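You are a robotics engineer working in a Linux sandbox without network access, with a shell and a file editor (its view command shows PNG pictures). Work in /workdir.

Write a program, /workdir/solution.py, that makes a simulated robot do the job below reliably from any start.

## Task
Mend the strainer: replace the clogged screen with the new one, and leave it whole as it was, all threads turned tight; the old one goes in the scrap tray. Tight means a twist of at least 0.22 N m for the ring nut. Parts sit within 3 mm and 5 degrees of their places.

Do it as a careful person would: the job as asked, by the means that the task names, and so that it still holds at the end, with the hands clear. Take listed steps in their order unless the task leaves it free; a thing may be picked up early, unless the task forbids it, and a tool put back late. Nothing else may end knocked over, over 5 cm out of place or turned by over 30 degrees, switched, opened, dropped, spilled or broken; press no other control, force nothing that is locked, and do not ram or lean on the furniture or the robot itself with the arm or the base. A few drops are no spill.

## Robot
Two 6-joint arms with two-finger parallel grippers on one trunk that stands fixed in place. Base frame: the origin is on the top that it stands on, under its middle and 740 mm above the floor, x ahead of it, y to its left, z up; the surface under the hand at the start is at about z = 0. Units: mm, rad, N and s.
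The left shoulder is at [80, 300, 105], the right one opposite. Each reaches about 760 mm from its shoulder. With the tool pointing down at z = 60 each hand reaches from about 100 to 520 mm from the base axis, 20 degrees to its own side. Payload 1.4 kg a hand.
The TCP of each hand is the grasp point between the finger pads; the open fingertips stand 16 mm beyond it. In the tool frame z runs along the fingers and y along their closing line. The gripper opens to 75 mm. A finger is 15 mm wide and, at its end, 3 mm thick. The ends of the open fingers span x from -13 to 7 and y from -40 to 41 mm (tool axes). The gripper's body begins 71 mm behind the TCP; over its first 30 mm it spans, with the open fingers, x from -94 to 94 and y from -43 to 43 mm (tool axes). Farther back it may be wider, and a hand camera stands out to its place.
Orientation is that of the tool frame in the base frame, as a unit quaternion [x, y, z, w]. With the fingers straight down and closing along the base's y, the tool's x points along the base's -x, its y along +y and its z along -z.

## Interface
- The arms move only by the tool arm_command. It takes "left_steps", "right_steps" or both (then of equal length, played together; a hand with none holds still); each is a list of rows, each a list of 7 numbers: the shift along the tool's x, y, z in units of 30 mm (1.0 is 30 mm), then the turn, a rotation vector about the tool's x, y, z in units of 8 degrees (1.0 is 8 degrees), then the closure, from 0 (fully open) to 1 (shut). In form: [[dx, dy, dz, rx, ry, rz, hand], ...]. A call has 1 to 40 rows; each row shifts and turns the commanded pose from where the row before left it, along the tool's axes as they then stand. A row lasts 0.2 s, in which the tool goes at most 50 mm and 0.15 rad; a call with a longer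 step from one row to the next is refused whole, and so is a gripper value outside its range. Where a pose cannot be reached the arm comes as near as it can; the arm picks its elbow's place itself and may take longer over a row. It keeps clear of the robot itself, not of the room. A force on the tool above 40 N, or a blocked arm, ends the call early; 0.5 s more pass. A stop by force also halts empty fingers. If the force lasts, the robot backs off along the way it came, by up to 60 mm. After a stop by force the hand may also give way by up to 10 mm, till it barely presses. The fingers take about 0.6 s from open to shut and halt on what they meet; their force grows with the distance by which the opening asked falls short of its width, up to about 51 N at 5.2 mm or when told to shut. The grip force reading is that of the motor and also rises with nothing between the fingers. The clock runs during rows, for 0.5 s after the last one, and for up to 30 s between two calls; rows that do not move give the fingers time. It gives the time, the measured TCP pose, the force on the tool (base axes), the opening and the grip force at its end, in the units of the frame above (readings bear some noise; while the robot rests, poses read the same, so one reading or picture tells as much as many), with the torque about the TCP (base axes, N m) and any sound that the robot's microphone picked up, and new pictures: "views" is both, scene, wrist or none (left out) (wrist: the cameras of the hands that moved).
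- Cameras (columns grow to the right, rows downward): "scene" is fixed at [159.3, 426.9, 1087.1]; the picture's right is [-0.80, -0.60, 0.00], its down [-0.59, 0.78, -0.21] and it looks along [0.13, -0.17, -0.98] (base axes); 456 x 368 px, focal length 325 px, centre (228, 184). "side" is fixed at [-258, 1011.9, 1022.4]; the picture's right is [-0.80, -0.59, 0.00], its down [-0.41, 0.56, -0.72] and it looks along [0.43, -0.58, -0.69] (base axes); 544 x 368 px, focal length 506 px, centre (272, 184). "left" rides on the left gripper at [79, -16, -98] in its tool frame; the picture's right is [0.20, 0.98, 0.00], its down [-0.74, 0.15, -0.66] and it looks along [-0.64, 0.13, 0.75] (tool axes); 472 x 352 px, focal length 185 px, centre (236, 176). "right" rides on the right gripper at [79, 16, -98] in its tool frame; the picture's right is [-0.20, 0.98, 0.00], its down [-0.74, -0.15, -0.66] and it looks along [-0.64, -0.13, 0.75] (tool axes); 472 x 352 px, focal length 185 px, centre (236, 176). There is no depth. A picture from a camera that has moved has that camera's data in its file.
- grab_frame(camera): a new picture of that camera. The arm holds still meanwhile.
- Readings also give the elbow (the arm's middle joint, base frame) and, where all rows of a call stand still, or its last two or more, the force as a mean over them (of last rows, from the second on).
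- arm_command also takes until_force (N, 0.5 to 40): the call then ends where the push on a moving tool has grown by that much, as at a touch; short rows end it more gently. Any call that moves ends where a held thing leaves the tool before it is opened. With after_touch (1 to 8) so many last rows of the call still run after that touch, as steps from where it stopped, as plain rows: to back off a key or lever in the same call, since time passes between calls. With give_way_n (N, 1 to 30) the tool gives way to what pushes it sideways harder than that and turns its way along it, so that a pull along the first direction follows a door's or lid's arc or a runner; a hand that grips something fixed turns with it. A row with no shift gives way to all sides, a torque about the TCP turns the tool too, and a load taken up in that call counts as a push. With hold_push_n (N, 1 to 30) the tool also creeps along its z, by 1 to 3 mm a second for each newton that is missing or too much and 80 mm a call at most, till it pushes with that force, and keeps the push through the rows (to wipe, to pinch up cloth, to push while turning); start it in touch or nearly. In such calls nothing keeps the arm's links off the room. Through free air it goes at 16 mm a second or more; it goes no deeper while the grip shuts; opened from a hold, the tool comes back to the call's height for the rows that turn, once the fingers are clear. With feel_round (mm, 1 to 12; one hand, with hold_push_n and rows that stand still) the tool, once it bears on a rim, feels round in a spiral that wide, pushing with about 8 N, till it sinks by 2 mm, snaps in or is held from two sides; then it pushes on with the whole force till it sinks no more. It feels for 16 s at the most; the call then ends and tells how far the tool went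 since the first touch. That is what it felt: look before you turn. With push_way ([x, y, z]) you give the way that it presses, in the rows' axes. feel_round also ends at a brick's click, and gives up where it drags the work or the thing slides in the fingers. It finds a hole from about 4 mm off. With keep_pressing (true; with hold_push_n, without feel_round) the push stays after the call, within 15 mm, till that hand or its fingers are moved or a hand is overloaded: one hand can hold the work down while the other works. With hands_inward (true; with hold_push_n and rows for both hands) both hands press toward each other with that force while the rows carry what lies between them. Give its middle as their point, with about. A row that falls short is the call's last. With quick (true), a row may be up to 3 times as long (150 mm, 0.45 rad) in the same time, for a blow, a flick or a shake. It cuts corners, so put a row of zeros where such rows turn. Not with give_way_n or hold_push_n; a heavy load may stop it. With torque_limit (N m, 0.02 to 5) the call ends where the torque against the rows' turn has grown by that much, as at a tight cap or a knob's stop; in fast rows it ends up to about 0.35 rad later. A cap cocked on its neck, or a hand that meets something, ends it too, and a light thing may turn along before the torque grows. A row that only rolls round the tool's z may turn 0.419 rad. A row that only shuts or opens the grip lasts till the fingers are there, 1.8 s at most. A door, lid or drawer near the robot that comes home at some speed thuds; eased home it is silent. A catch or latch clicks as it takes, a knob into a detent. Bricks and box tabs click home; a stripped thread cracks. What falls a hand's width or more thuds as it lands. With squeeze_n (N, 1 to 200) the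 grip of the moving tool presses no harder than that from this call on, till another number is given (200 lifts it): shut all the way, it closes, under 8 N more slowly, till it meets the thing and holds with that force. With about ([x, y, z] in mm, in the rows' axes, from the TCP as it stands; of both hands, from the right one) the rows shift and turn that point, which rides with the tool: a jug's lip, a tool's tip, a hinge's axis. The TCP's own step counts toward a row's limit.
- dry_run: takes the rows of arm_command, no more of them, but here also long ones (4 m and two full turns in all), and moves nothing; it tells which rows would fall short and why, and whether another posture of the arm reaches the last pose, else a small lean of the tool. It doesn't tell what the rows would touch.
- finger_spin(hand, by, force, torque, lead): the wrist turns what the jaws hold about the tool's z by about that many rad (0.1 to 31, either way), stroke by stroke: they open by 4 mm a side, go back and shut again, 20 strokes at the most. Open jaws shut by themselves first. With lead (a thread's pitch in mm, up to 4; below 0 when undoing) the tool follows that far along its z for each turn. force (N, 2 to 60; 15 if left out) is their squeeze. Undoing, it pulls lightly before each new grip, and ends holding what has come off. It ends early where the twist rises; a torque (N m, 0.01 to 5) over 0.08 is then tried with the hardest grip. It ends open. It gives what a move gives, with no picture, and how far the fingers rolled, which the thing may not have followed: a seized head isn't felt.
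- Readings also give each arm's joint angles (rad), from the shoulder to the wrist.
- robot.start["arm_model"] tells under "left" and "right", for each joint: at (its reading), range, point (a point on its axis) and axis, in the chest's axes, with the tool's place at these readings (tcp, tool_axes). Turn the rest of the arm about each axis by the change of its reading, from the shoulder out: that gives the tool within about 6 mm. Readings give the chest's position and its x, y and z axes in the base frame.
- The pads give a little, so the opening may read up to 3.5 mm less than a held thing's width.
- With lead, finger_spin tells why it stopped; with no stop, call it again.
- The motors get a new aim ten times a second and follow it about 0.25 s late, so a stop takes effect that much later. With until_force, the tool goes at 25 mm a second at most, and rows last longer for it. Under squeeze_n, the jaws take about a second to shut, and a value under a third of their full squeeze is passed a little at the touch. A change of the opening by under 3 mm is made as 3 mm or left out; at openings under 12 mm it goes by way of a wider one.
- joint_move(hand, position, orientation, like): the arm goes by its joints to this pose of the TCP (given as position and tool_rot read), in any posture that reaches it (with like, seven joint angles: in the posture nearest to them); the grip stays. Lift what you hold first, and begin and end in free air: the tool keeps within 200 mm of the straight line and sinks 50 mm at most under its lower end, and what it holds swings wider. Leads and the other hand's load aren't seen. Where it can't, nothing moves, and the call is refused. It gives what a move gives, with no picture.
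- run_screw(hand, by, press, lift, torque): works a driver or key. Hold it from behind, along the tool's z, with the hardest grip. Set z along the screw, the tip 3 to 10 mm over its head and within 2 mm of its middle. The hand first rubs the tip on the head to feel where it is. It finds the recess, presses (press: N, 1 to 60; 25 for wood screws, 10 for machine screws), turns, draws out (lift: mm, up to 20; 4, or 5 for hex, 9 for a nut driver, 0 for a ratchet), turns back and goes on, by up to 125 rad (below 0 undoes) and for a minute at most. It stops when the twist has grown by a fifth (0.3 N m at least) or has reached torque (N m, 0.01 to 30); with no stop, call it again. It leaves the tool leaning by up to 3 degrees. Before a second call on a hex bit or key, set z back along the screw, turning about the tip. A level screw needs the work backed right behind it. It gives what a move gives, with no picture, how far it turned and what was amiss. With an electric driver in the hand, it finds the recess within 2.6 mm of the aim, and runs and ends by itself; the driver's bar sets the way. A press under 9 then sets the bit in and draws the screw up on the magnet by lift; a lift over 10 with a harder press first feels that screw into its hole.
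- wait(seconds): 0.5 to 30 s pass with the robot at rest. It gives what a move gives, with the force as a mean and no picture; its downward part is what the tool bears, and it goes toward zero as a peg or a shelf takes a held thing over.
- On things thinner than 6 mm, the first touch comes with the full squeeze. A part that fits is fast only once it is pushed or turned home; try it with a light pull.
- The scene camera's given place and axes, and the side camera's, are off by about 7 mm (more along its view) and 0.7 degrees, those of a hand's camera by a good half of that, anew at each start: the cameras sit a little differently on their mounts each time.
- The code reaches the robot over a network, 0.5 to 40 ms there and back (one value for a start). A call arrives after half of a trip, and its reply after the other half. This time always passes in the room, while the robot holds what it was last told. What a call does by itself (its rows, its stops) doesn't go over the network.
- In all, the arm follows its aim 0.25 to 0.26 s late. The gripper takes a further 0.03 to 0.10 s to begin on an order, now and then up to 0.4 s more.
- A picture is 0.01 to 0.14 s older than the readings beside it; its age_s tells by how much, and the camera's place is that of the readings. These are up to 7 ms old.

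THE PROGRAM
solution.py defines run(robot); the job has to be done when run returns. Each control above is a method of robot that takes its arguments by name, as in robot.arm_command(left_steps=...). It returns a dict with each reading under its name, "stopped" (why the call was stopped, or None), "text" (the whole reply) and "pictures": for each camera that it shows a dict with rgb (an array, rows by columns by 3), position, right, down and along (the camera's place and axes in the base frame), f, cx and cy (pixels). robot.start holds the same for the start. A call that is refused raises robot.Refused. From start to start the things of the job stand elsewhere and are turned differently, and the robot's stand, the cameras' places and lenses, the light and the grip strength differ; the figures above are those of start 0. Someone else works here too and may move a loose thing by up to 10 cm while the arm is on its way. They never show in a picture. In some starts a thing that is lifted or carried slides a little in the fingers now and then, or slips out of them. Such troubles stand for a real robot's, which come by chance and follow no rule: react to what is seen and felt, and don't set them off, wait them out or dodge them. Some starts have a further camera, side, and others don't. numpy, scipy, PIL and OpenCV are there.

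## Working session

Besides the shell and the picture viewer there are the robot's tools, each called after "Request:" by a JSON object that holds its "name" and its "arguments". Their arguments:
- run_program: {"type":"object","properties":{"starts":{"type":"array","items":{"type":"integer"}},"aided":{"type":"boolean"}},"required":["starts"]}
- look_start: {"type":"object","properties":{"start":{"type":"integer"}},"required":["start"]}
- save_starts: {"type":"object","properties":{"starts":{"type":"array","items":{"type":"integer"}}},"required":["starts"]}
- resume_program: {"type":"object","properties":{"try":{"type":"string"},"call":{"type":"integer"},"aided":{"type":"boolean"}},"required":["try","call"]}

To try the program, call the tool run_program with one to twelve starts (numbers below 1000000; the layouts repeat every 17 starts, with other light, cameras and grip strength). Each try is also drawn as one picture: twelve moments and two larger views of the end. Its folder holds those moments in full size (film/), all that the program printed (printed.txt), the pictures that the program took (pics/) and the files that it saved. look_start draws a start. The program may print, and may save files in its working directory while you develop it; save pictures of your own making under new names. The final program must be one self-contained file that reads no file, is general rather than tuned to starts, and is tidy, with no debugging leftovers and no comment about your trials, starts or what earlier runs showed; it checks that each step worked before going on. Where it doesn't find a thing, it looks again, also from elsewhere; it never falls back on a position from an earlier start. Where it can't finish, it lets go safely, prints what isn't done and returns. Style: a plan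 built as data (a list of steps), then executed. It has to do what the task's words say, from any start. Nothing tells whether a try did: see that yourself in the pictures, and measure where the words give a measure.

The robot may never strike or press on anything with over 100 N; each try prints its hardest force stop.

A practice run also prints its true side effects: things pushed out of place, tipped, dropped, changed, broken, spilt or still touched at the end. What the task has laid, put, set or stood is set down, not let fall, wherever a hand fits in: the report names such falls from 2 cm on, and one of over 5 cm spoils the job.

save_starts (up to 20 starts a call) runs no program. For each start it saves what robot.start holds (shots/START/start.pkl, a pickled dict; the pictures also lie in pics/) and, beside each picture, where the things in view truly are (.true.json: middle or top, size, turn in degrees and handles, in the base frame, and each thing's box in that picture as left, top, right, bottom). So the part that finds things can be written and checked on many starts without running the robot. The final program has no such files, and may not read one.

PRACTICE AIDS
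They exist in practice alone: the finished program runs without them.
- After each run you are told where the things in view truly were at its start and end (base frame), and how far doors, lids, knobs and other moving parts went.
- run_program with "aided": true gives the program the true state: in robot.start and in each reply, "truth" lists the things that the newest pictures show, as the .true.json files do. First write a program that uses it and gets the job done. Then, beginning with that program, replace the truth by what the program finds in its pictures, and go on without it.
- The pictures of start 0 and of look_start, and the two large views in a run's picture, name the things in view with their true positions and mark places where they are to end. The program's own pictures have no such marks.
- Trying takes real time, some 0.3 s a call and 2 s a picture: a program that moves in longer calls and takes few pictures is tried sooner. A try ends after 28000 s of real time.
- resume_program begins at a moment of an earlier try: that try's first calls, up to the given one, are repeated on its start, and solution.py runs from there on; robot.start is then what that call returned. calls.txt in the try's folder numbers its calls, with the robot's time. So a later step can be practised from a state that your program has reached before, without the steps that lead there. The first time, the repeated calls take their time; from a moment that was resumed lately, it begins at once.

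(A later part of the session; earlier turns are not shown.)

```bash
cd /workdir/dev; cat build.sh; cat job.py
```

```text
#!/bin/bash
# ./build.sh [debug [RUNDIR N]]
cd /workdir/dev
cat head.py core.py parts.py calib.py find.py arm.py job.py > lib.py
cp lib.py ../solution.py
if [ "$1" ]; then cat debug.py >> ../solution.py; fi
if [ "$2" ]; then echo "REPLAY = ('$2', $3)" >> ../solution.py; fi
python -m py_compile ../solution.py && wc -l lib.py


# ---------------------------------------------------------------- the job

Place = namedtuple("Place", "kind foot axis")    # kind: strainer, table, tray, hand (then in the tool frame) or lost


def lean_of(axis):
    """The lean at which a direction in the tool frame stands upright."""
    return np.arctan2(-axis[0], -axis[2])


class Job:
    LEANS = (0.35, 0.45, 0.25, 0.55, 0.15, 0.65, 0.75, 0.05)
    ROLLS = (0, 0.4, -0.4, 0.8, -0.8, 1.2, -1.2)

    def __init__(self, robot):
        self.robot = robot
        self.hands = [Hand(robot, side) for side in ("left", "right")]
        self.hand = self.hands[0]
        self.centre = self.yaw = self.tray = self.tray_yaw = self.empty_tray = self.scene = self.bare = None
        self.places = {}

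    # ------------------------------------------------------------ getting about

    def held(self):
        return next((part for part, place in self.places.items() if place.kind == "hand"), None)

    def idle(self):
        return next(hand for hand in self.hands if hand is not self.hand)

    def obstacles(self, without=None):
        """What stands on the top, as upright cylinders: rows of x, y, radius and height."""
        if self.centre is None:
            return np.array([[0, 0, 0, 0.0]])
        pipe, along = turn(UP * self.yaw)[:, 0], turn(UP * self.tray_yaw)
        rows = [(self.centre, NUT_R, NECK_TOP)] + [(self.centre + s * pipe, 19, 46) for s in (-70, -45, 45, 70)]
        rows += [(self.tray + along @ [s, t, 0], 42, TRAY[2]) for s in (-55, 0, 55) for t in (-30, 30)]
        for part, (kind, foot, axis) in self.places.items():
            if part is not without and kind != "hand":
                rows += [(foot + axis * s, part.width / 2, foot[2] + axis[2] * s + (1 - axis[2]) * part.width / 2)
                         for s in np.linspace(0, part.length, 4)]
                if part is BOWL:
                    rows.append((foot, NUT_R, foot[2] + 22 + 7 * (1 - axis[2])))
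        return np.array([[*c[:2], r, top] for c, r, top in rows])

    def body(self):
        """Points on the hand and on what it holds (tool frame)."""
        X, part = hand_points(self.hand.read("finger_gap")), self.held()
        if part is None:
            return X
        _, foot, axis = self.places[part]
        a = np.arange(8) * np.pi / 4
        ring = np.c_[np.cos(a), np.sin(a), 0 * a] @ frame_of(axis).T
        return np.vstack([X, foot - axis * part.hang + ring * (NUT_R if part is BOWL else part.width / 2),
                          foot + axis * part.length + ring * part.width / 2])

    @staticmethod
    def gaps(X, obstacles):
        """How far points lie beside the obstacles, and how far above them."""
        return np.linalg.norm(X[:, None, :2] - obstacles[:, :2], axis=-1) - obstacles[:, 2], X[:, 2:] - obstacles[:, 3]

    def clearance(self, P, R, opening, without):
        X = P + hand_points(opening) @ R.T
        return np.maximum(*self.gaps(X, self.obstacles(without))).min()

    def lost(self, part, how):
        """Note that a part has to be looked for, and keep clear of where it may still be."""
        kind, foot, _ = self.places[part]
        self.places[part] = Place("lost", self.hand.pose()[0] * LEVEL + UP * part.seat if kind == "hand" else foot, UP)
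        return Trouble(f"the {part.name} {how}")

    def check_hold(self):
        part = self.held()
        if part is None:
            return
        if self.hand.reply["stopped"]:
            self.hand.play([], rest=3)
        if self.hand.read("finger_gap") < part.width - 8:
            raise self.lost(part, "slipped out of the fingers")

    def go(self, poses):
        stopped = self.hand.follow(poses)
        self.check_hold()
        if stopped:
            raise Trouble(f"the arm {stopped}")

    def move(self, P, R, step=25.0):
        self.go(self.hand.line(P, R, step))

    def travel(self, P, R):
        """Go to a pose, rising over whatever is in the way."""
        hand, body, obstacles = self.hand, self.body(), self.obstacles()
        way = hand.way(P, R)
        if np.linalg.norm((P - way[0][0]) * LEVEL) > 40:
            hand.trim = np.zeros((2, 3))
        heights = []
        for p, r in way:
            X = p + body @ r.T
            beside, above = self.gaps(X, obstacles)
            camera = hand.camera_from_shoulder(p, r)
            over_shoulder = np.sqrt(100 ** 2 - camera[:2] @ camera[:2]) - camera[2] if np.hypot(*camera[:2]) < 100 else 0
            heights.append(p[2] + np.max(20 - above[beside < 25], initial=max(over_shoulder, 12 - X[:, 2].min(), 0)))
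        heights = [max(heights[max(0, k - 1):k + 2]) for k in range(len(way))]
        upright = lambda p, r, low, high: [(p * LEVEL + UP * z, r) for z in np.linspace(low, high, int(abs(high - low) // 20) + 2)[1:]]
        across = [(p * LEVEL + UP * z, r) for (p, r), z in zip(way[1:], heights[1:])]
        self.go(upright(*way[0], way[0][0][2], heights[0]) + across + upright(P, R, heights[-1], P[2]))

    def over_strainer(self, height, lean, roll=0.0):
        return self.hand.eased(self.centre + UP * height, self.hand.axes_at(self.centre, lean, roll))

    def step_aside(self, hand, heading=1.75):
        """Draw a hand up and back, and swing it to its own side."""
        way = 1 if hand.side == "left" else -1
        P = hand.chain.base + turn(UP * way * heading) @ [200, 0, 200]
        working, self.hand = self.hand, hand
        try:
            here = hand.pose()[0]
            if self.centre is None and here[2] < 170:
                self.move(here * LEVEL + UP * 200 - 15 * unit((here - hand.chain.base) * LEVEL), hand.axes_at(here, 0.35))
            self.travel(P, hand.axes_at(P, 0.35))
        finally:
            self.hand = working

    # ------------------------------------------------------------ looking from above

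    def overhead(self):
        view = View(self.robot.grab_frame(camera="scene")["pictures"]["scene"])
        table = opened(Colours(view).table, 3)
        self.scene, self.bare = view, table if self.bare is None else self.bare | table
        return view

    def overheads(self):
        """Overhead views, with the arm out of the way in one place after another."""
        for heading in (1.75, -1.0, 0.5):
            self.step_aside(self.hand, heading)
            yield self.overhead()

    def room(self, X):
        """How far points keep from the idle arm, from large things on the top and from its edge."""
        scale = self.scene.f / self.scene.t[2]
        distance = cv2.distanceTransform(closed(opened(self.bare, 7), 160 * scale).astype(np.uint8), cv2.DIST_L2, 5) / scale
        return np.minimum(np.nan_to_num(sample(distance, self.scene.project(X * LEVEL)[None]))[0], self.idle().radius(X) - 130).min()

    def patches(self, view, part):
        """Where the overhead view has the part's colour on the table top, largest patch first."""
        scale = view.f / view.t[2]
        mask = getattr(Colours(view), part.colour) & closed(self.bare, 60 * scale)
        return [view.at_height(uv, 10 if part is BOWL else 60) * LEVEL for uv in blobs(mask, 40 * scale ** 2, 4000 * scale ** 2)]

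    def survey(self):
        self.overhead()
        for hand in self.hands:
            self.step_aside(hand)
        strainer, tray, screen = (0,), (0,), None
        for view in self.overheads():
            strainer = max(strainer, find_strainer(view), key=lambda found: found[0])
            tray = max(tray, (*find_tray(view), view), key=lambda found: found[0])
            screen = next(iter(self.patches(view, NEW_SCREEN)), screen)
            if strainer[0] > 1.6 and tray[0] > 0.8 and screen is not None:
                break
        if strainer[0] < 1.35 or tray[0] < 0.5 or screen is None:
            raise Trouble("the overhead camera doesn't show the strainer, the tray and the new screen")
        (_, self.centre, self.yaw), (_, self.tray, self.tray_yaw, view) = strainer, tray
        self.empty_tray = tray_floor(view, self.tray, self.tray_yaw)
        self.hand = min(self.hands, key=lambda hand: max(1.5 * hand.radius(self.centre), hand.radius(self.tray), hand.radius(screen)))
        self.places = {part: Place("strainer", self.centre + UP * part.seat, UP) for part in (BOWL, OLD_SCREEN)}
        self.places[NEW_SCREEN] = Place("table", screen, UP)

    def keep_track(self):
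        """Note loose things that have been moved, as far as the arm lets them be seen."""
        view = self.overhead()
        score, tray, yaw = find_tray(view, self.tray)
        if score > 0.8:
            self.tray, self.tray_yaw = tray, yaw
        for part in (NEW_SCREEN, BOWL):
            kind, foot, axis = self.places[part]
            seen = sorted(self.patches(view, part), key=lambda p: np.linalg.norm(p - foot))
            if kind == "table" and axis[2] > 0.5 and seen and 30 < np.linalg.norm(seen[0] - foot) < 140:
                self.places[part] = Place(kind, seen[0], axis)

    def tray_filled(self):
        """Whether something dark has come to be in the tray."""
        for view in self.overheads():
            score, tray, yaw = find_tray(view, self.tray)
            if score > 0.5 and 0 < (tray_floor(view, tray, yaw) < 0.75 * self.empty_tray).mean() < 0.35:
                return True
        return False

    # ------------------------------------------------------------ looking from the hand

    def sight(self, nut_top=None, view=None, start=None):
        """Look at the strainer and learn from it where the hand truly is; gives the view, or None."""
        hand, calibration = self.hand, self.hand.calibration
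        view = view or hand.look()
        height = 131 if any(place.kind == "strainer" for place in self.places.values()) else NECK_TOP
        doubt = 4 * calibration.doubt(*hand.reading())
        for reaches in ((8, 4, 2), (14, 9, 5, 3, 2))[start is not None:]:
            nudge, information, agree = fit_camera(view, self.centre, self.yaw, height, nut_top, doubt, reaches, start)
            count, share = agree.get("plate", (0, 0))
            if count >= 25 and share > 0.7:
                calibration.learn(*hand.reading(), *view.nudged(nudge), information)
                return hand.placed(view.picture)
        return None

    def first_sight(self):
        """Find the camera's place from the fingers, then the strainer from its red nut."""
        hand, calibration = self.hand, self.hand.calibration
        picture = hand.look().picture
        mount, share = fit_mount(View(picture, calibration.mount_R, calibration.mount_t), hand.side, hand.read("finger_gap"))
        if share > 0.5:
            calibration.mount_t = mount
        view = hand.placed(picture)
        nut = self.centre + UP * (NUT_TOP - 10)
        for uv in sorted(blobs(Colours(view).red, 150), key=lambda uv: np.linalg.norm(uv - view.project(nut)))[:2]:
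            start = np.r_[200 * np.cross(unit(view.rays(uv)), unit(nut - view.t)), 0, 0, 0]
            if self.sight(NUT_TOP, view, start):
                return True
        return False

    def calibrate(self):
        hand = self.hand
        outward = unit((self.centre - hand.chain.base) * LEVEL)
        for back, roll in ((45, 0), (25, 0.5), (25, -0.5)):
            if not hand.calibration.views:
                self.travel(self.centre - min(back, hand.radius(self.centre) - 160) * outward + UP * 205, hand.axes_at(self.centre, 0.35, roll))
                self.first_sight()
        if not hand.calibration.views:
            raise Trouble("the hand's camera doesn't find the strainer")
        for roll in (0.7, -0.7, 0):
            R = hand.axes_at(self.centre, 0.2, roll)
            self.move(self.centre + 15 * R[:, 0] * LEVEL + UP * 172, R)
            self.sight(NUT_TOP)
        if len(hand.calibration.views) < 3:
            raise Trouble("too few views of the strainer's plate")

    def seated_height(self, part):
        """Height of the foot of a part's outline in the strainer, or None if it isn't seen there."""
        view = self.sight() or self.hand.look()
        prior = lambda foot, axis: np.r_[(foot - self.centre - UP * part.seat) / [0.3, 0.3, 30], (axis - UP) / 0.005]
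        fits = [fit_part(view, part.colour, part.profiles[-1:], self.centre + UP * (part.seat + rise), UP, prior, (5, 3, 2))
                for rise in (-6, 0, 6, 12, 20)]
        foot, _, (_, share) = max(fits, key=lambda fit: fit[2][0])
        return foot[2] if share > 0.5 and np.linalg.norm((foot - self.centre)[:2]) < 3.5 else None

    def spot(self, part):
        """Measure a part on the top near its known place; gives whether it was seen."""
        _, foot, axis = self.places[part]
        view, known = self.hand.look(), foot + axis * LEVEL * part.length / 2
        share, foot, axis = find_standing(view, part, known)
        if share < 0.6 and part is not BOWL:
            lying = find_lying(view, part, known)
            if lying[0] > share + 0.1:
                share, foot, axis = lying
        if share > 0.4:
            self.places[part] = Place("table", foot, axis)
        return share > 0.4

    def measure_hold(self, view):
        """Measure how the held part sits in the fingers now; gives whether it was seen."""
        part = self.held()
        _, foot, axis = self.places[part]
        P, R = self.hand.pose()
        view = View(view.picture, R.T @ view.R, R.T @ (view.t - P))
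        foot = foot - axis * part.hang
        reach, offset = -foot @ axis, np.cross(foot, axis)[1]

        def prior(f, a):
            return np.array([f[1] / 0.7, a[1] / 0.01, (np.cross(f, a)[1] - offset) / 1.0,
                             (-f @ a - reach) / 3, np.cross(a, axis)[1] / 0.05])

        fits = []
        for tilt, slide in ((0, 0), (0, 8), (0.15, 0), (-0.15, 0), (0.15, 10), (-0.15, 10), (0, 16), (0.3, 5), (-0.3, 5)):
            swing = turn([0, tilt, 0])
            fits.append(fit_part(view, part.colour, part.profiles, swing @ (foot - slide * axis), swing @ axis, prior))
            if fits[-1][2][1] > 0.7:
                break
        foot, axis, (_, share) = max(fits, key=lambda fit: fit[2][1])
        if share > 0.4:
            self.places[part] = Place("hand", foot + axis * part.hang, axis)
        return share > 0.4

    # ------------------------------------------------------------ the nut

    def nut_pose(self, top, roll):
        return self.over_strainer(top - 3, 0, roll)

    def stroke(self, top, rise, start, end, **options):
        count = int(np.ceil(abs(end - start) / 0.125))
        return self.hand.follow([self.nut_pose(top + rise * k, start + (end - start) * k)
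                                 for k in np.arange(1, count + 1) / count], **options)

    def come_over_strainer(self):
< truncated lines 302-446 >
... Trouble(f"the {part.name} was stuck in the strainer")

    def search(self, part):
        """Find a part that isn't where it was: in the strainer, in the tray or on the top."""
        last = self.places[part]
        self.come_over_strainer()
        if self.seated_height(part) is not None:
            return Place("strainer", self.centre + UP * part.seat, UP)
        if part is OLD_SCREEN and self.tray_filled():
            return Place("tray", self.tray, UP)
        taken = np.array([place.foot * LEVEL for other, place in self.places.items() if other is not part] + [self.centre])
        for view in self.overheads():
            feet = [foot for foot in self.patches(view, part)
                    if self.room(foot[None]) > 50 and (part is not OLD_SCREEN or np.linalg.norm(taken - foot, axis=1).min() > 40)]
            for foot in sorted(feet, key=lambda foot: np.linalg.norm(foot - last.foot))[:3]:
                above = self.hand.eased(foot + UP * 150, self.hand.axes_at(foot, 0.3))
                if self.hand.reaches(*above):
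                    self.places[part] = Place("lost", foot, UP)
                    self.travel(*above)
                    if self.spot(part):
                        return self.places[part]
        self.places[part] = last
        raise Trouble(f"the {part.name} isn't found where it can be taken")

    def has_room(self, P, R, part, spare):
        """Whether the hand can take or lay down a lying screen in this pose."""
        hand, opening = self.hand, part.width + LYING_PLAY
        return (self.clearance(P, R, opening, part) > spare and all(hand.reaches(P + UP * z, R) for z in (0, 50))
                and self.room(np.vstack([P + hand_points(opening) @ R.T, hand.wrist(hand.aim_for(P, R)[2])])) > 10 + 2 * spare)

    def lying_grip(self, part):
        """Pose in which to take a fallen screen, either end of which may become its foot, and the tool's tilt."""
        place = self.places[part]
        ends = [place, Place(place.kind, place.foot + place.axis * part.length, -place.axis)]
        ends.sort(key=lambda end: end.axis @ self.hand.pose()[1][:, 0])
        grips = [(RAISING_TILT, part.grip)] * (part is NEW_SCREEN) + list(product((0.3, 0, 0.5), (39, 24, 54)))
        for spare, (tilt, along), end in product((4, -4), grips, ends):
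            P, R = end.foot + end.axis * along, tool_axes(np.arctan2(*end.axis[1::-1]), tilt)
            P[2] = np.clip(P[2], 19, 24)
            if self.has_room(P, R, part, spare):
                self.places[part] = end
                return P, R, tilt
        raise Trouble(f"the {part.name} lies where it can't be gripped")

    def lay_crosswise(self, part, height, tilt, side):
        """Lay the held screen down again, so that it can be taken with the tilt that stands it up."""
        hand = self.hand
        for point in self.free_places(part) + UP * height:
            for roll in (side * np.pi / 2, -side * np.pi / 2):
                if all(self.has_room(point, hand.axes_at(point, lean, roll), part, 15) for lean in (RAISING_TILT, tilt)):
                    self.travel(point + UP * 14, hand.axes_at(point, tilt, roll))
                    hand.settle(point, hand.axes_at(point, tilt, roll), within=2)
                    return self.release("table")
        raise Trouble(f"there is no place to turn the {part.name} round")

    def take_fallen(self, part):
        """Grip a fallen screen. The clogged one is carried on as it lies; the new one is stood up, in one or two goes."""
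        hand = self.hand
        P, R, tilt = self.lying_grip(part)
        self.travel(P + UP * 50, R)
        if self.spot(part):
            P, R, tilt = self.lying_grip(part)
            self.travel(P + UP * 50, R)
        hand.open(part.width + LYING_PLAY)
        self.move(P + UP * 8, R, step=12)
        hand.settle(P, R, within=2)
        self.close_on(part)
        self.move(P + UP * 45, R, step=10)
        if part is OLD_SCREEN:
            _, foot, axis = self.places[part]
            self.places[part] = Place("hand", foot + (axis * part.length - R[2] * part.width) / 2, R[2])
        elif tilt == RAISING_TILT:
            self.set_down(self.free_place(part, [tilt + np.pi / 2]))
        else:
            self.lay_crosswise(part, P[2], tilt, np.copysign(1, turn_between(R, hand.axes_at(P, tilt))[2]))

    def approach(self, part, goal):
        """Go down on a part, looking at every stage; gives False if it has to be approached anew."""
        foot = self.places[part].foot * LEVEL
        R = self.hand.axes_at(foot, *self.choose_grip(part, foot, goal))
        self.travel(foot + UP * (part.grip + 75), R)
        for rise, slack in ((42, 30), (0, 12), (None, 6)):
            if not self.spot(part):
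                raise self.lost(part, "isn't where it was seen")
            expected, (_, foot, axis) = foot, self.places[part]
            if axis[2] < 0.5 or np.linalg.norm((foot - expected)[:2]) > slack:
                return False
            if rise is not None:
                self.move(foot + UP * (part.grip + rise), R)
            if not rise:
                self.hand.settle(foot + UP * part.grip, R, within=1.5)
        return True

    def pick_up(self, part, goal):
        for _ in range(8):
            self.withdraw()
            if self.places[part].axis[2] < 0.5:
                self.take_fallen(part)
            elif self.approach(part, goal):
                self.close_on(part)
                P, R = self.hand.pose()
                self.move(P + UP * 30, R, step=10)
            if self.held() is part:
                return
        raise Trouble(f"the {part.name} doesn't stay in one place")

    # ------------------------------------------------------------ setting parts down

    def foot_height(self):
        P, R = self.hand.pose()
        return (P + R @ self.places[self.held()].foot)[2]

    def lower(self, foot, roll=0.0, halt=-np.inf):
        """Lower the held part over a point till it bears on something or is down to halt; gives its foot's height."""
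        P, _ = self.holding_pose(foot, roll)
        heights, steered = [self.foot_height()], np.zeros(3)
        while heights[-1] > foot[2] - 12 and len(heights) < 40:
            if heights[-1] < halt or len(heights) > 3 and heights[-3] - heights[-1] < 3:
                return heights[-1]
            steer = np.clip(steered + 0.6 * (P - self.hand.pose()[0]) * LEVEL, -6, 6) - steered
            steered += steer
            self.hand.nudge(steer - UP * 4)
            self.check_hold()
            heights.append(self.foot_height())
        raise Trouble(f"the {self.held().name} met nothing to stand on")

    def release(self, kind, opening=FULL_OPENING):
        part = self.held()
        P, R = self.hand.pose()
        _, foot, _ = self.places[part]
        self.hand.nudge(UP * np.clip((self.hand.reading()[1] - self.hand.aim_p)[2] - 1, 0, 25), rest=0)
        self.check_hold()
        self.places[part] = Place(kind, self.centre + UP * part.seat if kind == "strainer" else (P + R @ foot) * LEVEL, UP)
        self.hand.open(opening)
        self.move(P + UP * (part.length - part.grip + 35), R, step=12)

    def withdraw(self):
        """Lift the hand clear, opening it first if it holds no part."""
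        if self.hand.closure and self.held() is None:
            self.hand.open()
        P, R = self.hand.pose()
        beside, above = self.gaps(P + self.body() @ R.T, self.obstacles())
        rise = max(np.max(20 - above[beside < 25], initial=0), 120 - P[2])
        if rise > 0:
            self.hand.follow(self.hand.line(P + UP * rise, R, 15))

    def free_places(self, part):
        """Bare places on the top, those near the strainer and far from everything else first."""
        X, bare = flatten(self.scene, self.bare, self.centre, 0, 420, 10)
        room = cv2.distanceTransform((bare > 0.5).astype(np.uint8), cv2.DIST_L2, 5).ravel() * 10
        X = X.reshape(-1, 3)
        apart = self.gaps(X, self.obstacles(part))[0].min(1)
        cost = (np.linalg.norm(X - self.centre, axis=1) + 0.5 * np.abs(self.hand.radius(X) - 300)
                - 3 * np.minimum(room, 90) - 3 * np.minimum(apart, 110))
        usable = np.flatnonzero((room > 45) & (apart > 55) & (np.abs(self.hand.radius(X) - 310) < 130)
                                & (np.linalg.norm(X, axis=1) > 180) & (self.idle().radius(X) > 260))
        return X[usable[np.argsort(cost[usable])]]

    def free_place(self, part, leans):
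        """A bare place with room for the hand to stand a part there."""
        for foot in self.free_places(part):
            for lean in leans:
                if (self.clearance(foot + UP * part.grip, self.hand.axes_at(foot, lean), FULL_OPENING, part) > 25
                        and self.can_serve(foot, part, lean)):
                    return foot
        raise Trouble("there is no free place on the top")

    def tray_place(self):
        """A place well inside the tray, on the arm's side."""
        axes = turn(UP * self.tray_yaw)
        inward = np.clip(self.hand.radius(self.tray) - 400, 0, 60) * unit((self.hand.chain.base - self.tray) * LEVEL)
        return self.tray + axes @ np.clip(inward @ axes, [-35, -12, 0], [35, 12, 0]) + UP * 4

    def set_down(self, foot):
        self.travel(*self.holding_pose(foot + UP * 40))
        if self.measure_hold(self.hand.look()):
            self.move(*self.holding_pose(foot + UP * 18))
        self.lower(foot)
        self.release("table")

    def park(self, part):
        self.set_down(self.free_place(part, [lean_of(self.places[part].axis)]))
        if not self.spot(part):
            raise self.lost(part, "isn't where it was set down")

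    def discard(self, part):
        for _ in range(3):
            foot = self.tray_place()
            roll = self.roll_at(foot, part, lean_of(self.places[part].axis)) or 0
            self.travel(*self.holding_pose(foot + UP * 60, roll))
            expected = self.tray
            self.keep_track()
            score, tray, yaw = find_tray(self.hand.look(), self.tray)
            if score > 0.75 and np.linalg.norm(tray - expected) > 25:
                self.tray, self.tray_yaw = tray, yaw
            if np.linalg.norm(self.tray - expected) < 15:
                break
        else:
            raise Trouble("the tray doesn't stay in one place")
        self.move(*self.holding_pose(foot + UP * 34, roll))
        if self.lower(foot, roll) > 28:
            raise Trouble(f"the {part.name} didn't reach the floor of the tray")
        self.release("tray", 55)
        if not self.tray_filled():
            raise self.lost(part, "isn't seen in the tray")

    def aim_at_seat(self, height, roll):
        if not self.measure_hold(self.sight() or self.hand.look()):
            raise Trouble(f"the {self.held().name} can't be made out in the fingers")
        self.hand.settle(*self.holding_pose(self.centre + UP * height, roll))

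    def fit(self, part):
        clear, near = (140, 80) if part is BOWL else (85, 70)
        roll = self.roll_at(self.centre + UP * part.seat, part, lean_of(self.places[part].axis)) or 0
        self.travel(*self.holding_pose(self.centre + UP * clear, roll))
        for offset in ((0, 0), (0, 0), (2.5, 0), (-2.5, 0), (0, 2.5), (0, -2.5)):
            seat = self.centre + [*offset, part.seat]
            self.aim_at_seat(clear, roll)
            if self.lower(seat, roll, halt=near) < near:
                self.aim_at_seat(self.foot_height(), roll)
                self.lower(seat, roll)
                self.hand.nudge(UP * -8)
                self.check_hold()
                if self.foot_height() < part.seat + 4.5:
                    break
            self.move(*self.holding_pose(self.centre + UP * clear, roll), step=8)
        else:
            raise Trouble(f"the {part.name} doesn't go home")
        self.release("strainer")
        self.come_over_strainer()
        height = self.seated_height(part)
        if height is None:
            raise self.lost(part, "isn't seen in the strainer")
        if abs(height - (NUT_LOOSE - NUT_H if part is BOWL else part.seat)) > 3:
            raise Trouble(f"the {part.name} doesn't sit in its place")

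    # ------------------------------------------------------------ the steps

    def bring(self, part, goal):
        """Take a part from wherever it is, and set it down on the table, in the tray or in the strainer."""
        if self.places[part].kind == "lost":
            self.places[part] = self.search(part)
        if self.places[part].kind == "tray":
            return
        if self.held() is None:
            self.keep_track()
            target = {"table": lambda: self.free_place(part, self.LEANS[:3]), "tray": self.tray_place,
                      "strainer": lambda: self.centre + UP * part.seat}[goal]()
            (self.take_out if self.places[part].kind == "strainer" else self.pick_up)(part, target)
        {"table": self.park, "tray": self.discard, "strainer": self.fit}[goal](part)

    def stand_clear(self):
        self.withdraw()
        self.step_aside(self.hand)

    def empty_hand(self):
        self.check_hold()
        if self.held() is not None:
            self.park(self.held())

    def let_go(self):
        """Lower what is still held on to whatever is under it."""
        if self.held() is not None:
            P, R = self.hand.pose()
            self.lower((P + R @ self.places[self.held()].foot) * LEVEL, turn_between(R, self.hand.axes_at(P, 0))[2])
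            self.release("table")


PLAN = [
    ("find the strainer, the tray and the new screen", Job.survey, ()),
    ("measure the arm against the strainer", Job.calibrate, ()),
    ("undo the ring nut", Job.undo_nut, ()),
    ("set the bowl and its nut aside", Job.bring, (BOWL, "table")),
    ("put the clogged screen in the scrap tray", Job.bring, (OLD_SCREEN, "tray")),
    ("fit the new screen", Job.bring, (NEW_SCREEN, "strainer")),
    ("put the bowl and its nut back", Job.bring, (BOWL, "strainer")),
    ("turn the ring nut tight", Job.tighten_nut, ()),
    ("take the hand away", Job.stand_clear, ()),
]
BEFORE_RETRY = [("set down what is held", Job.empty_hand, ()), ("lift the hand clear", Job.withdraw, ())]
ON_GIVING_UP = [("let go", Job.let_go, ()), ("take the hand away", Job.stand_clear, ())]
ATTEMPTS = 6


def attempt(job, name, step, arguments):
    try:
        step(job, *arguments)
    except Trouble as trouble:
        print(f"{name}: {trouble}")
        return False
    return True


def run(robot):
    job = Job(robot)
    for index, step in enumerate(PLAN):
        for _ in range(ATTEMPTS):
            if attempt(job, *step):
                break
            for remedy in BEFORE_RETRY:
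                attempt(job, *remedy)
        else:
            for remedy in ON_GIVING_UP:
                attempt(job, *remedy)
            print("Not done:", "; ".join(name for name, _, _ in PLAN[index:]))
            return
    print("The strainer is mended.")
```

```bash
cd /workdir/dev; sed -n 298,450p job.py
```

```text
        self.sight()
        self.hand.settle(*self.over_strainer(112, 0.1), within=2)
        self.move(*self.nut_pose(top, roll))
        self.hand.settle(*self.nut_pose(top, roll), within=1.5)

    def grip_nut(self, squeeze):
        if abs(self.hand.shut(squeeze) - 2 * NUT_R) > 4.5:
            raise Trouble("the fingers didn't close on the nut")

    def leave_nut(self):
        self.hand.open()
        self.move(*self.over_strainer(112, 0.1))
        self.move(*self.over_strainer(160, 0.25))

    def nut_top(self):
        foot = self.seated_height(BOWL)
        if foot is None:
            raise Trouble("the nut isn't seen on the strainer")
        return foot + NUT_H

    def twist(self):
        """The torque that resists tightening."""
        return self.hand.read("ft_torque")[2]

    def nut_lifts(self):
        low = self.hand.pose()[0][2]
        self.hand.nudge(UP * 13)
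        risen = self.hand.pose()[0][2] - low
        self.hand.nudge(UP * -13)
        return risen > 3.5

    def undo_nut(self):
        self.keep_track()
        self.come_over_strainer()
        top, rise, squeeze = self.nut_top(), PITCH * SWING / np.pi, 50
        self.reach_nut(top, -SWING)
        for _ in range(16):
            self.grip_nut(squeeze)
            self.stroke(top, rise, -SWING, SWING)
            top, squeeze = min(top + rise, NUT_LOOSE), 50 if self.twist() < -0.3 else 25
            if top > NUT_LOOSE - 1.2 and self.nut_lifts():
                return self.leave_nut()
            self.hand.open()
            self.stroke(top, 0, SWING, -SWING, rest=0)
        raise Trouble("the nut doesn't come off its thread")

    def snug(self, friction):
        """Turn on in small steps; gives whether the nut holds against the full twist."""
        for _ in range(12):
            P, R = self.hand.pose()
            roll = turn_between(R, self.hand.axes_at(self.centre, 0))[2]
            if roll < -SWING - 0.45:
                break
            self.hand.nudge(np.zeros(3), UP * -0.035, rest=2, squeeze_n=40)
            if self.twist() - friction > TIGHT:
                self.hand.play([], rest=2)
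                if self.twist() - friction > TIGHT:
                    return True
        return False

    def tighten_nut(self):
        self.come_over_strainer()
        top, rise, free = self.nut_top(), PITCH * SWING / np.pi, []
        self.reach_nut(top, SWING)
        for _ in range(16):
            self.grip_nut(22)
            stopped = self.stroke(top - 2, -rise, SWING, -SWING, torque_limit=0.25)
            friction = float(np.median(free)) if free else 0.1
            if stopped or self.twist() > friction + 0.15:
                if self.snug(max(friction, 0)):
                    break
            else:
                free.append(self.twist())
            top = max(top - rise, NUT_TOP)
            self.hand.open()
            self.move(*self.nut_pose(top, SWING))
        else:
            raise Trouble("the nut doesn't get tight")
        self.leave_nut()
        if self.nut_top() > NUT_TOP + 2.5:
            self.undo_nut()
            raise Trouble("the nut bound before it was home")

    # ------------------------------------------------------------ taking parts

    def holding_pose(self, foot, roll=0.0):
        """The pose that has the held part upright with its foot at a point."""
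        _, offset, axis = self.places[self.held()]
        R = self.hand.axes_at(foot, lean_of(axis), roll)
        return foot - R @ offset, R

    def can_serve(self, foot, part, lean, roll=0.0):
        """Whether the hand reaches a standing part, and can lift it from there."""
        R = self.hand.axes_at(foot, lean, roll)
        return all(self.hand.reaches(foot + UP * (part.grip + z), R) for z in (0, part.lift))

    def roll_at(self, foot, part, lean):
        """The least roll with which the hand can set a part down at a point, or None."""
        return next((roll for roll in self.ROLLS if self.can_serve(foot, part, lean, roll)), None)

    def choose_grip(self, part, foot, goal):
        """Lean and roll with which the hand has room at the part, and reaches the goal as well."""
        choices = []
        for roll in self.ROLLS:
            for lean in self.LEANS:
                room = self.clearance(foot + UP * part.grip, self.hand.axes_at(foot, lean, roll), FULL_OPENING, part)
                choices.append((-min(room, 15), len(choices), lean, roll))
        for turned in self.ROLLS:
            leans = [lean for lean in self.LEANS if self.can_serve(goal, part, lean, turned)]
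            for _, _, lean, roll in sorted(choices):
                if lean in leans and self.can_serve(foot, part, lean, roll):
                    return lean, roll
        raise Trouble(f"the {part.name} is out of reach")

    def close_on(self, part):
        _, foot, axis = self.places[part]
        if abs(self.hand.shut(25) - part.width + 1) > 3.5:
            raise self.lost(part, "isn't between the fingers")
        P, R = self.hand.pose()
        self.places[part] = Place("hand", (foot - P) @ R * [1, 0, 1], unit(axis @ R * [1, 0, 1]))

    def take_out(self, part, goal):
        foot = self.places[part].foot
        lean, roll = self.choose_grip(part, foot, goal)
        P, R = foot + UP * part.grip, self.hand.axes_at(foot, lean, roll)
        self.travel(self.centre + UP * 160, R)
        self.sight()
        self.move(P, R)
        self.hand.settle(P, R)
        self.close_on(part)
        self.move(P + UP * 24, R, step=4)
        for _ in range(4):
            if self.hand.pose()[0][2] > P[2] + 9:
                return self.move(P + UP * (90 if part is BOWL else 45), R, step=10)
            self.hand.nudge(UP * 6)
            self.check_hold()
        self.move(P, R)
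        self.release("strainer")
        if part is BOWL:
            self.undo_nut()
        raise Trouble(f"the {part.name} was stuck in the strainer")

    def search(self, part):
        """Find a part that isn't where it was: in the strainer, in the tray or on the top."""
        last = self.places[part]
        self.come_over_strainer()
        if self.seated_height(part) is not None:
            return Place("strainer", self.centre + UP * part.seat, UP)
        if part is OLD_SCREEN and self.tray_filled():
            return Place("tray", self.tray, UP)
        taken = np.array([place.foot * LEVEL for other, place in self.places.items() if other is not part] + [self.centre])
        for view in self.overheads():
            feet = [foot for foot in self.patches(view, part)
```

```bash
cd /workdir/dev; cat head.py arm.py
```

```text
"""Mend the strainer: undo the nut, swap the screen, refit the bowl and turn the nut tight.

The overhead camera finds the things. The hand's camera then measures the arm against the
strainer's plate, and measures each part before it is gripped and before it is fitted.
Units are mm, rad, N and N m.
"""
from collections import namedtuple
from itertools import product

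import cv2
import numpy as np
from scipy.spatial.transform import Rotation

UP = np.array([0.0, 0.0, 1.0])
LEVEL = np.array([1.0, 1.0, 0.0])

PLATE = np.array([85.0, 48.0, 10.0])    # half length, half width, height
TRAY = np.array([85.0, 60.0, 40.0])
PIPE_Z, NECK_TOP = 27.0, 64.0
NUT_R, NUT_H, PITCH = 29.0, 20.0, 2.5
NUT_TOP, NUT_LOOSE = 72.0, 80.0         # the nut's top when it is home, and on the start of its thread
TIGHT = 0.4                             # twist to reach, beyond the wrist's friction
SWING = 1.1                             # the wrist's stroke on the nut, to either side
RAISING_TILT = -0.6                     # the tool's lean on a fallen screen; a quarter turn outward then stands it up
LYING_PLAY = 22.0                       # how much wider than a fallen screen the fingers open

# grip: height above its foot at which a part is held; seat: height of its foot in the strainer;
# lift: room needed above it; profiles: its coloured outline; hang: how far that lies below the foot when lifted.
Part = namedtuple("Part", "name colour width length grip seat lift profiles hang")
TUBE = ((0, 0), (12.3, 0), (13.8, 1.5), (13.8, 12)), ((13.8, 66), (13.8, 76.5), (12.3, 78), (0, 78))
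NUT = ((0, 0), (28.5, 0), (NUT_R, 0.5), (NUT_R, 19), (28, NUT_H), (20.7, NUT_H)),
BOWL = Part("bowl", "red", 40.5, 71.0, 51.0, 58.0, 90.0, NUT, 6.0)
OLD_SCREEN = Part("clogged screen", "olive", 28.0, 78.0, 59.0, 44.0, 62.0, TUBE, 0.0)
NEW_SCREEN = Part("new screen", "blue", 28.0, 78.0, 59.0, 44.0, 62.0, TUBE, 0.0)

# Straight pieces of the open fingers' outline as the left camera sees them (tool frame).
FINGER_EDGES = np.array([
    [[-1.4, -37.5, 13.9], [-25.3, -37.5, -19.7]], [[11.2, -43.0, -13.6], [9.7, -40.5, 6.6]],
    [[3.3, -57.0, -31.9], [12.9, -44.0, -22.2]], [[-31.6, 37.5, -19.3], [-5.7, 37.5, 14.9]],
    [[7.4, 40.5, 10.6], [9.1, 42.5, -10.7]], [[9.9, 43.5, -17.7], [7.6, 54.0, -35.4]]])
FULL_OPENING = 75.0


class Trouble(Exception):
    """A step didn't work; it may be tried again."""


# ---------------------------------------------------------------- the arm

def hand_points(opening):
    """Points on the outside of the fingers and of the gripper's body (tool frame)."""
    g = opening / 2
    lines = [[(-8, g + 3, 16), (-32, g + 3, -20), (-40, g + 3, -60)], [(4, g + 3, 16), (12, g + 8, -20), (10, g + 30, -45)],
             [(-4, g, 16), (-4, g, -20), (-4, g + 30, -60)], [(-94, 0, -71), (-94, 43, -71), (0, 43, -71), (94, 30, -71), (94, 0, -71)]]
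    X = np.vstack([np.linspace(a, b, 6) for line in lines for a, b in zip(line, line[1:])])
    return np.vstack([X, X * [1, -1, 1]])


class Hand:
    """One arm, moved in true coordinates."""

    def __init__(self, robot, side):
        self.robot, self.side = robot, side
        self.chain = Chain(robot.start, side)
        self.reply = robot.start
        _, self.aim_p, self.aim_R = self.reading()
        self.closure = 0.0
        self.trim = np.zeros((2, 3))    # shift and turn by which the command has to lead the soft joints
        view = View(robot.start["pictures"][side])
        self.calibration = Calibration(self.chain, self.aim_R.T @ view.R, self.aim_R.T @ (view.t - self.aim_p))

    def read(self, name):
        return self.reply[f"{self.side}_{name}"]

    def reading(self):
        return (np.array(self.read("joint angles"))[self.chain.used], np.array(self.read("position"), float),
                Rotation.from_quat(self.read("tool_rot")).as_matrix())

    def pose(self):
        return self.calibration.true_pose(*self.reading())

    def heading(self, P):
        return np.arctan2(*(P - self.chain.base)[1::-1])

    def radius(self, P):
        return np.linalg.norm((P - self.chain.base)[..., :2], axis=-1)

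    def axes_at(self, P, lean, roll=0.0):
        return tool_axes(self.heading(P), lean, roll)

    def aim_for(self, P, R):
        """The reading at which the tool truly has this pose, its joint angles and their distance from the limits."""
        p, r, q = P, R, None
        for _ in range(3):
            q, margin = self.chain.inverse(p, r, q)
            true_p, true_R = self.calibration.true_pose(q, p, r)
            p, r = p + P - true_p, R @ true_R.T @ r
        return p, r, q, margin

    def camera_from_shoulder(self, p, R):
        shoulder = self.chain.base + turn(UP * self.heading(p)) @ [20, 0, 105]
        return p + R @ self.calibration.mount_t - shoulder

    def wrist(self, q):
        return self.chain.forward(q)[2][3:]

    def reaches(self, P, R):
        """Whether the joints allow a pose, with the hand clear of the arm's own base and of the trunk."""
        p, r, q, margin = self.aim_for(P, R)
        sliders = p + np.array([[0, 67, -50], [0, -67, -50]]) @ r.T
        camera = self.camera_from_shoulder(p, r)
        return (margin > 0.06 and np.linalg.norm(camera) > 80 and (camera[2] > 0 or np.hypot(*camera[:2]) > 100)
                and self.radius(sliders).min() > 72 and np.linalg.norm(self.wrist(q)[:, :2], axis=1).min() > 95)

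    def eased(self, P, R):
        """A pose, leaning outward as much farther as it takes to reach it."""
        across = np.cross(unit((P - self.chain.base) * LEVEL), UP)
        leaning = (turn(across * extra) @ R for extra in np.arange(0, 0.6, 0.04))
        return P, next((r for r in leaning if self.aim_for(P, r)[3] > 0.03), R)

    def play(self, aims, rest=0, **options):
        """Command these poses, a row for each; gives why the arm was stopped, or None."""
        rows = []
        for p, R in aims:
            twist = Rotation.from_matrix(self.aim_R.T @ R).as_rotvec()
            count = int(np.ceil(max(np.linalg.norm(p - self.aim_p) / 48, np.linalg.norm(twist) / 0.145, 1)))
            for k in range(count):
                shift = (self.aim_R @ turn(twist * k / count)).T @ (p - self.aim_p) / count
                rows.append([*(shift / 30).tolist(), *(twist / count / np.radians(8)).tolist(), self.closure])
            self.aim_p, self.aim_R = p, R
        rows += [[0.0] * 6 + [self.closure]] * rest
        for first in range(0, len(rows), 40):
            try:
                self.reply = self.robot.arm_command(**{self.side + "_steps": rows[first:first + 40]}, **options)
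            except self.robot.Refused as refusal:
                _, self.aim_p, self.aim_R = self.reading()
                raise Trouble(f"a move was refused: {refusal}") from refusal
            stopped = self.reply["stopped"] or ("fell short" if "out of reach" in self.reply["text"] else None)
            if stopped:
                _, self.aim_p, self.aim_R = self.reading()
                return stopped
        return None

    def follow(self, poses, rest=1, **options):
        aims = [self.aim_for(*self.eased(P, R))[:2] for P, R in poses]
        return self.play([(p + self.trim[0], turn(self.trim[1]) @ r) for p, r in aims], rest, **options)

    def line(self, P, R, step=25.0):
        """Poses along the straight way to a pose."""
        P0, R0 = self.pose()
        twist = turn_between(R, R0)
        count = int(np.ceil(max(np.linalg.norm(P - P0) / step, np.linalg.norm(twist) / 0.12, 1)))
        return [(P0 + (P - P0) * k, turn(twist * k) @ R0) for k in np.arange(1, count + 1) / count]

    def way(self, P, R):
        """Poses from here to a pose far off: as straight as keeps them off the arm's base, turning with the arm."""
        P0, R0 = self.pose()
        start, end = self.heading(P0), self.heading(P)
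        least, middle = min(self.radius(P0), self.radius(P)), (P0 + P) / 2
        if abs(end - start) > 1.5:
            middle = self.chain.base + turn(UP * (start + end) / 2) @ [least, 0, middle[2]]
        first = turn(UP * -start) @ R0
        twist = turn_between(turn(UP * -end) @ R, first)
        counts = [int(max(np.linalg.norm(p - middle) / 25, np.linalg.norm(twist) / 0.24)) + 1 for p in (P0, P)]
        points = np.vstack([np.linspace(P0, middle, counts[0], endpoint=False), np.linspace(middle, P, counts[1] + 1)])
        points += (points - self.chain.base) * LEVEL * np.maximum(0, least / self.radius(points) - 1)[:, None]
        return [(p, turn(UP * self.heading(p)) @ turn(twist * k) @ first) for p, k in zip(points, np.linspace(0, 1, len(points)))]

    def nudge(self, shift, twist=(0, 0, 0), rest=1, **options):
        """Move the command by a step, whatever the tool's place."""
        count = int(np.linalg.norm(shift) // 8) + 1
        return self.play([(self.aim_p + k * shift, turn(k * np.array(twist)) @ self.aim_R)
                          for k in np.arange(1, count + 1) / count], rest, **options)

    def settle(self, P, R, within=1.0):
        """Take up the lag of the soft joints."""
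        for _ in range(5):
            p, r = self.pose()
            miss, twist = P - p, turn_between(R, r)
            if np.linalg.norm(miss * [1, 1, 0.5]) < within and np.linalg.norm(twist) < 0.015:
                break
            self.nudge(0.8 * miss * min(1, 8 / np.linalg.norm(miss)), 0.7 * twist, rest=0)
        p, r, _, _ = self.aim_for(P, R)
        self.trim = np.array([np.clip((self.aim_p - p) * LEVEL, -9, 9), np.clip(turn_between(self.aim_R, r) * LEVEL, -0.04, 0.04)])

    def open(self, opening=FULL_OPENING):
        self.closure = float(1 - opening / FULL_OPENING)
        self.play([], rest=1)

    def shut(self, squeeze):
        self.closure = 1.0
        self.play([], rest=1, squeeze_n=squeeze)
        return self.read("finger_gap")

    def placed(self, picture):
        P, R = self.pose()
        mount_R, mount_t = self.calibration.mount()
        return View(picture, R @ mount_R, P + R @ mount_t)

    def look(self):
        return self.placed(self.robot.grab_frame(camera=self.side)["pictures"][self.side])
```

```bash
cd /workdir; cat runs/023_start12/printed.txt | tail -30; grep -n "" runs/023_start12/log.txt | sed -n 1,400p | cut -c1-220 | awk 'NR>95 && NR<175'
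```

```text
put the clogged screen in the scrap tray: the clogged screen slipped out of the fingers
put the clogged screen in the scrap tray: the arm stopped in row 6 (left hand): the force on the tool passed its limit at 40 N (the readings are from after the stop); the commanded pose is now the measured one
put the clogged screen in the scrap tray: the arm fell short
The strainer is mended.
96: > nut_lifts
97:  52 t120 n3 P [344.7  68.9  76. ] lag [ -2.2  -0.2 -13.6] F [-3.3, 2.3, -8.5] Tz -0.08 gap 57.1 
98:  53 t121 n3 P [345.7  68.1  75.6] lag [-1.2 -1.  -1. ] F [2.7, -2.5, 0.4] Tz -0.14 gap 57.1 
99: < nut_lifts False 
100: 54 t122 n1 P [346.   67.7  75.7] lag [-0.9 -1.4 -0.9] F [3.0, -1.3, -0.3] Tz -0.04 gap 75.0 
101: 55 t126 n18 P [344.8  69.   76.5] lag [-2.  -0.2 -0. ] F [3.9, -2.6, 0.6] Tz 0.05 gap 75.0 
102: 56 t128 n1 P [345.3  68.3  78.3] lag [-1.5 -0.9  1.7] F [-0.7, 0.8, 0.6] Tz -0.01 gap 57.1 
103: 57 t132 n19 P [345.   68.   77.8] lag [-1.9 -1.1  0.3] F [1.8, -1.7, 1.2] Tz 0.0 gap 57.1 
104: > nut_lifts
105:  58 t134 n3 P [345.1  68.1  87.6] lag [-1.8 -1.  -2.9] F [-0.6, 0.7, -0.8] Tz -0.06 gap 57.1 
106:  59 t135 n3 P [345.   68.3  77.8] lag [-1.9 -0.8  0.3] F [2.4, -2.0, 0.9] Tz -0.04 gap 57.1 
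107: < nut_lifts True 
108: > leave_nut
109:  60 t136 n1 P [343.3  69.1  75.8] lag [-3.6 -0.  -1.7] F [1.5, -0.3, 0.3] Tz -0.02 gap 75.0 
110:  61 t138 n11 P [345.1  68.5 110.3] lag [-1.8 -0.6 -1.7] F [-1.8, 1.4, -1.2] Tz 0.01 gap 75.0 
111:  62 t140 n3 P [344.   67.9 158.1] lag [-2.9 -1.2 -1.9] F [0.4, -0.2, -1.2] Tz -0.03 gap 75.0 
112:> bring bowl table
113: > keep_track
114:  63 look scene scre[235, 153, 39] y-179 t0 stra[350, 50, 93] y-90 t0 ring[350, 50, 70] y-50 t0 clog[350, 50, 83] y-90 t0 scra[350, -220, 20] y-90 t0
115: > free_place bowl (0.35,0.45,0.25)
116: < free_place [206.6  39.1   0. ] 
117: > take_out bowl [206.6  39.1   0. ]
118:  > choose_grip bowl [346.6  69.1  58. ] [206.6  39.1   0. ]
119:  < choose_grip (0.35,0) 
120:  > travel [346.6  69.1 160. ] R
121:   64 t141 n5 P [344.4  67.3 159.2] lag [-2.5 -1.8 -0.8] F [1.3, -0.5, 1.2] Tz 0.04 gap 75.0 
122:  > sight
123:   65 look left scre[235, 153, 39] y-179 t0 stra[350, 50, 93] y-90 t0 ring[350, 50, 70] y-50 t0 clog[350, 50, 83] y-90 t0 scra[350, -220, 20] y-90 t0
124:     cam [ 0.3  0.1 -0.1  0.1 -0.1  0.1] {plate:(55,1.02)}
125:  < sight view 
126:  66 t143 n4 P [344.   67.4 108.8] lag [-2.8 -1.7 -0.2] F [1.4, -1.7, 1.8] Tz -0.02 gap 75.0 
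127:  67 t144 n1 P [344.9  68.  108.5] lag [-4.  -2.5 -0.7] F [5.5, -4.6, 1.2] Tz 0.0 gap 75.0 
128:  68 t144 n1 P [345.9  68.9 108. ] lag [-4.3 -2.4 -1.5] F [0.3, -0.5, 0.4] Tz -0.02 gap 75.0 
129:  > close_on bowl
130:   69 t146 n1 P [346.9  69.6 109.4] lag [-3.3 -1.7 -0.2] F [-1.3, 0.1, 0.0] Tz 0.03 gap 39.7 
131:  < close_on None {bowl:hand[17.6 -0.  48.2][-19.7   0.  -53.8]}
132:  70 t148 n7 P [348.8  68.5 129.6] lag [-1.4 -2.8 -3.4] F [0.4, -1.3, -2.0] Tz 0.03 gap 39.7 
133:  71 t150 n8 P [347.7  69.7 198. ] lag [-2.5 -1.7 -1.1] F [-1.5, 1.7, -2.0] Tz -0.02 gap 39.7 
134: < take_out None {bowl:hand[17.6 -0.  48.2][-19.7   0.  -53.8]}
135: > park bowl
136:  > free_place bowl (0.35)
137:  < free_place [206.6  39.1   0. ] 
138:  > set_down [206.6  39.1   0. ]
139:   > travel [206.5  39.2  91.4] R
140:    72 t154 n12 P [204.6  38.3  93.4] lag [-1.9 -0.8  2. ] F [0.2, -1.1, 0.1] Tz 0.01 gap 39.7 
141:   73 look left scre[235, 153, 39] y-179 t0 stra[209, 21, 76] y-111 t0 ring[208, 20, 44] y-70 t0 clog[350, 50, 83] y-90 t0 scra[350, -220, 20] y-90 t0
142:   > measure_hold view
143:      part [18.7 -0.5 54. ] [-18.1  -0.2 -54.4] (59,0.97)
144:   < measure_hold True {bowl:hand[16.8 -0.5 48.3][-18.1  -0.2 -54.4]}
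145:   74 t154 n2 P [205.4  38.   72.1] lag [-2.  -0.8  2.9] F [0.7, -0.4, -0.5] Tz 0.02 gap 39.7 
146:   > lower [206.6  39.1   0. ]
147:    75 t155 n2 P [205.6  38.5  67.7] lag [-3.  -0.8  2.5] F [0.1, -0.2, -0.3] Tz 0.0 gap 39.7 
148:    76 t156 n2 P [207.1  38.7  64. ] lag [-2.5 -0.8  2.8] F [-0.2, -0.4, -0.8] Tz -0.01 gap 39.7 
149:    77 t157 n2 P [207.5  38.3  59.3] lag [-2.3 -1.2  2.1] F [0.0, 0.3, -0.2] Tz -0.01 gap 39.7 
150:    78 t158 n2 P [206.9  38.8  56.7] lag [-2.8 -1.   3.5] F [-0.5, 0.4, 0.1] Tz 0.02 gap 39.7 
151:    79 t159 n2 P [207.8  38.1  53. ] lag [-2.2 -1.7  3.8] F [0.7, -2.5, 1.9] Tz 0.06 gap 39.7 
152:    80 t160 n2 P [207.7  38.   52.8] lag [-2.  -2.2  7.6] F [0.4, -2.5, 5.2] Tz 0.01 gap 39.7 
153:    81 t161 n2 P [207.6  38.   52.7] lag [-1.9 -2.7 11.5] F [0.8, -1.4, 7.1] Tz -0.02 gap 39.7 
154:   < lower 1.51 
155:   > release table
156:    82 t162 n2 P [207.8  38.2  53.1] lag [-1.7 -2.5  1.4] F [0.3, -0.6, -0.9] Tz 0.04 gap 39.7 
157:    83 t163 n1 P [207.3  38.1  52.9] lag [-2.2 -2.6  1.2] F [0.5, -1.8, -0.4] Tz 0.0 gap 74.7 
158:    84 t165 n6 P [205.3  36.6 105.7] lag [-2.3 -1.3 -2. ] F [0.5, 0.5, -1.1] Tz 0.0 gap 74.7 
159:   < release None {bowl:table[206.9  38.3   0. ][ 0.   0.  57.3]}
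160:  < set_down None {bowl:table[206.9  38.3   0. ][ 0.   0.  57.3]}
161:  > spot bowl
162:   85 look left scre[235, 153, 39] y-179 t0 stra[211, 21, 35] y-111 t0 ring[210, 21, 10] y-70 t0 clog[350, 50, 83] y-90 t0 scra[350, -220, 20] y-90 t0
163:     part [206.9  38.6   1.1] [-0.2  0.3 57.3] (58,0.95)
164:     part [206.9  38.6   1.1] [-0.2  0.3 57.3] (58,0.95)
165:  < spot True {bowl:table[206.9  38.6   1.1][ 0.   0.  57.3]}
166: < park None {bowl:table[206.9  38.6   1.1][ 0.   0.  57.3]}
167:< bring None {bowl:table[206.9  38.6   1.1][ 0.   0.  57.3]}
168:> bring clogged screen tray
169: > keep_track
170:  86 look scene scre[235, 153, 39] y-179 t0 stra[211, 21, 35] y-111 t0 ring[210, 21, 10] y-70 t0 clog[350, 50, 83] y-90 t0 scra[350, -220, 20] y-90 t0
171: > tray_place
172: < tray_place [ 336.1 -164.3    4. ] 
173: > take_out clogged screen [ 336.1 -164.3    4. ]
174:  > choose_grip clogged screen [346.6  69.1  44. ] [ 336.1 -164.3    4. ]
```

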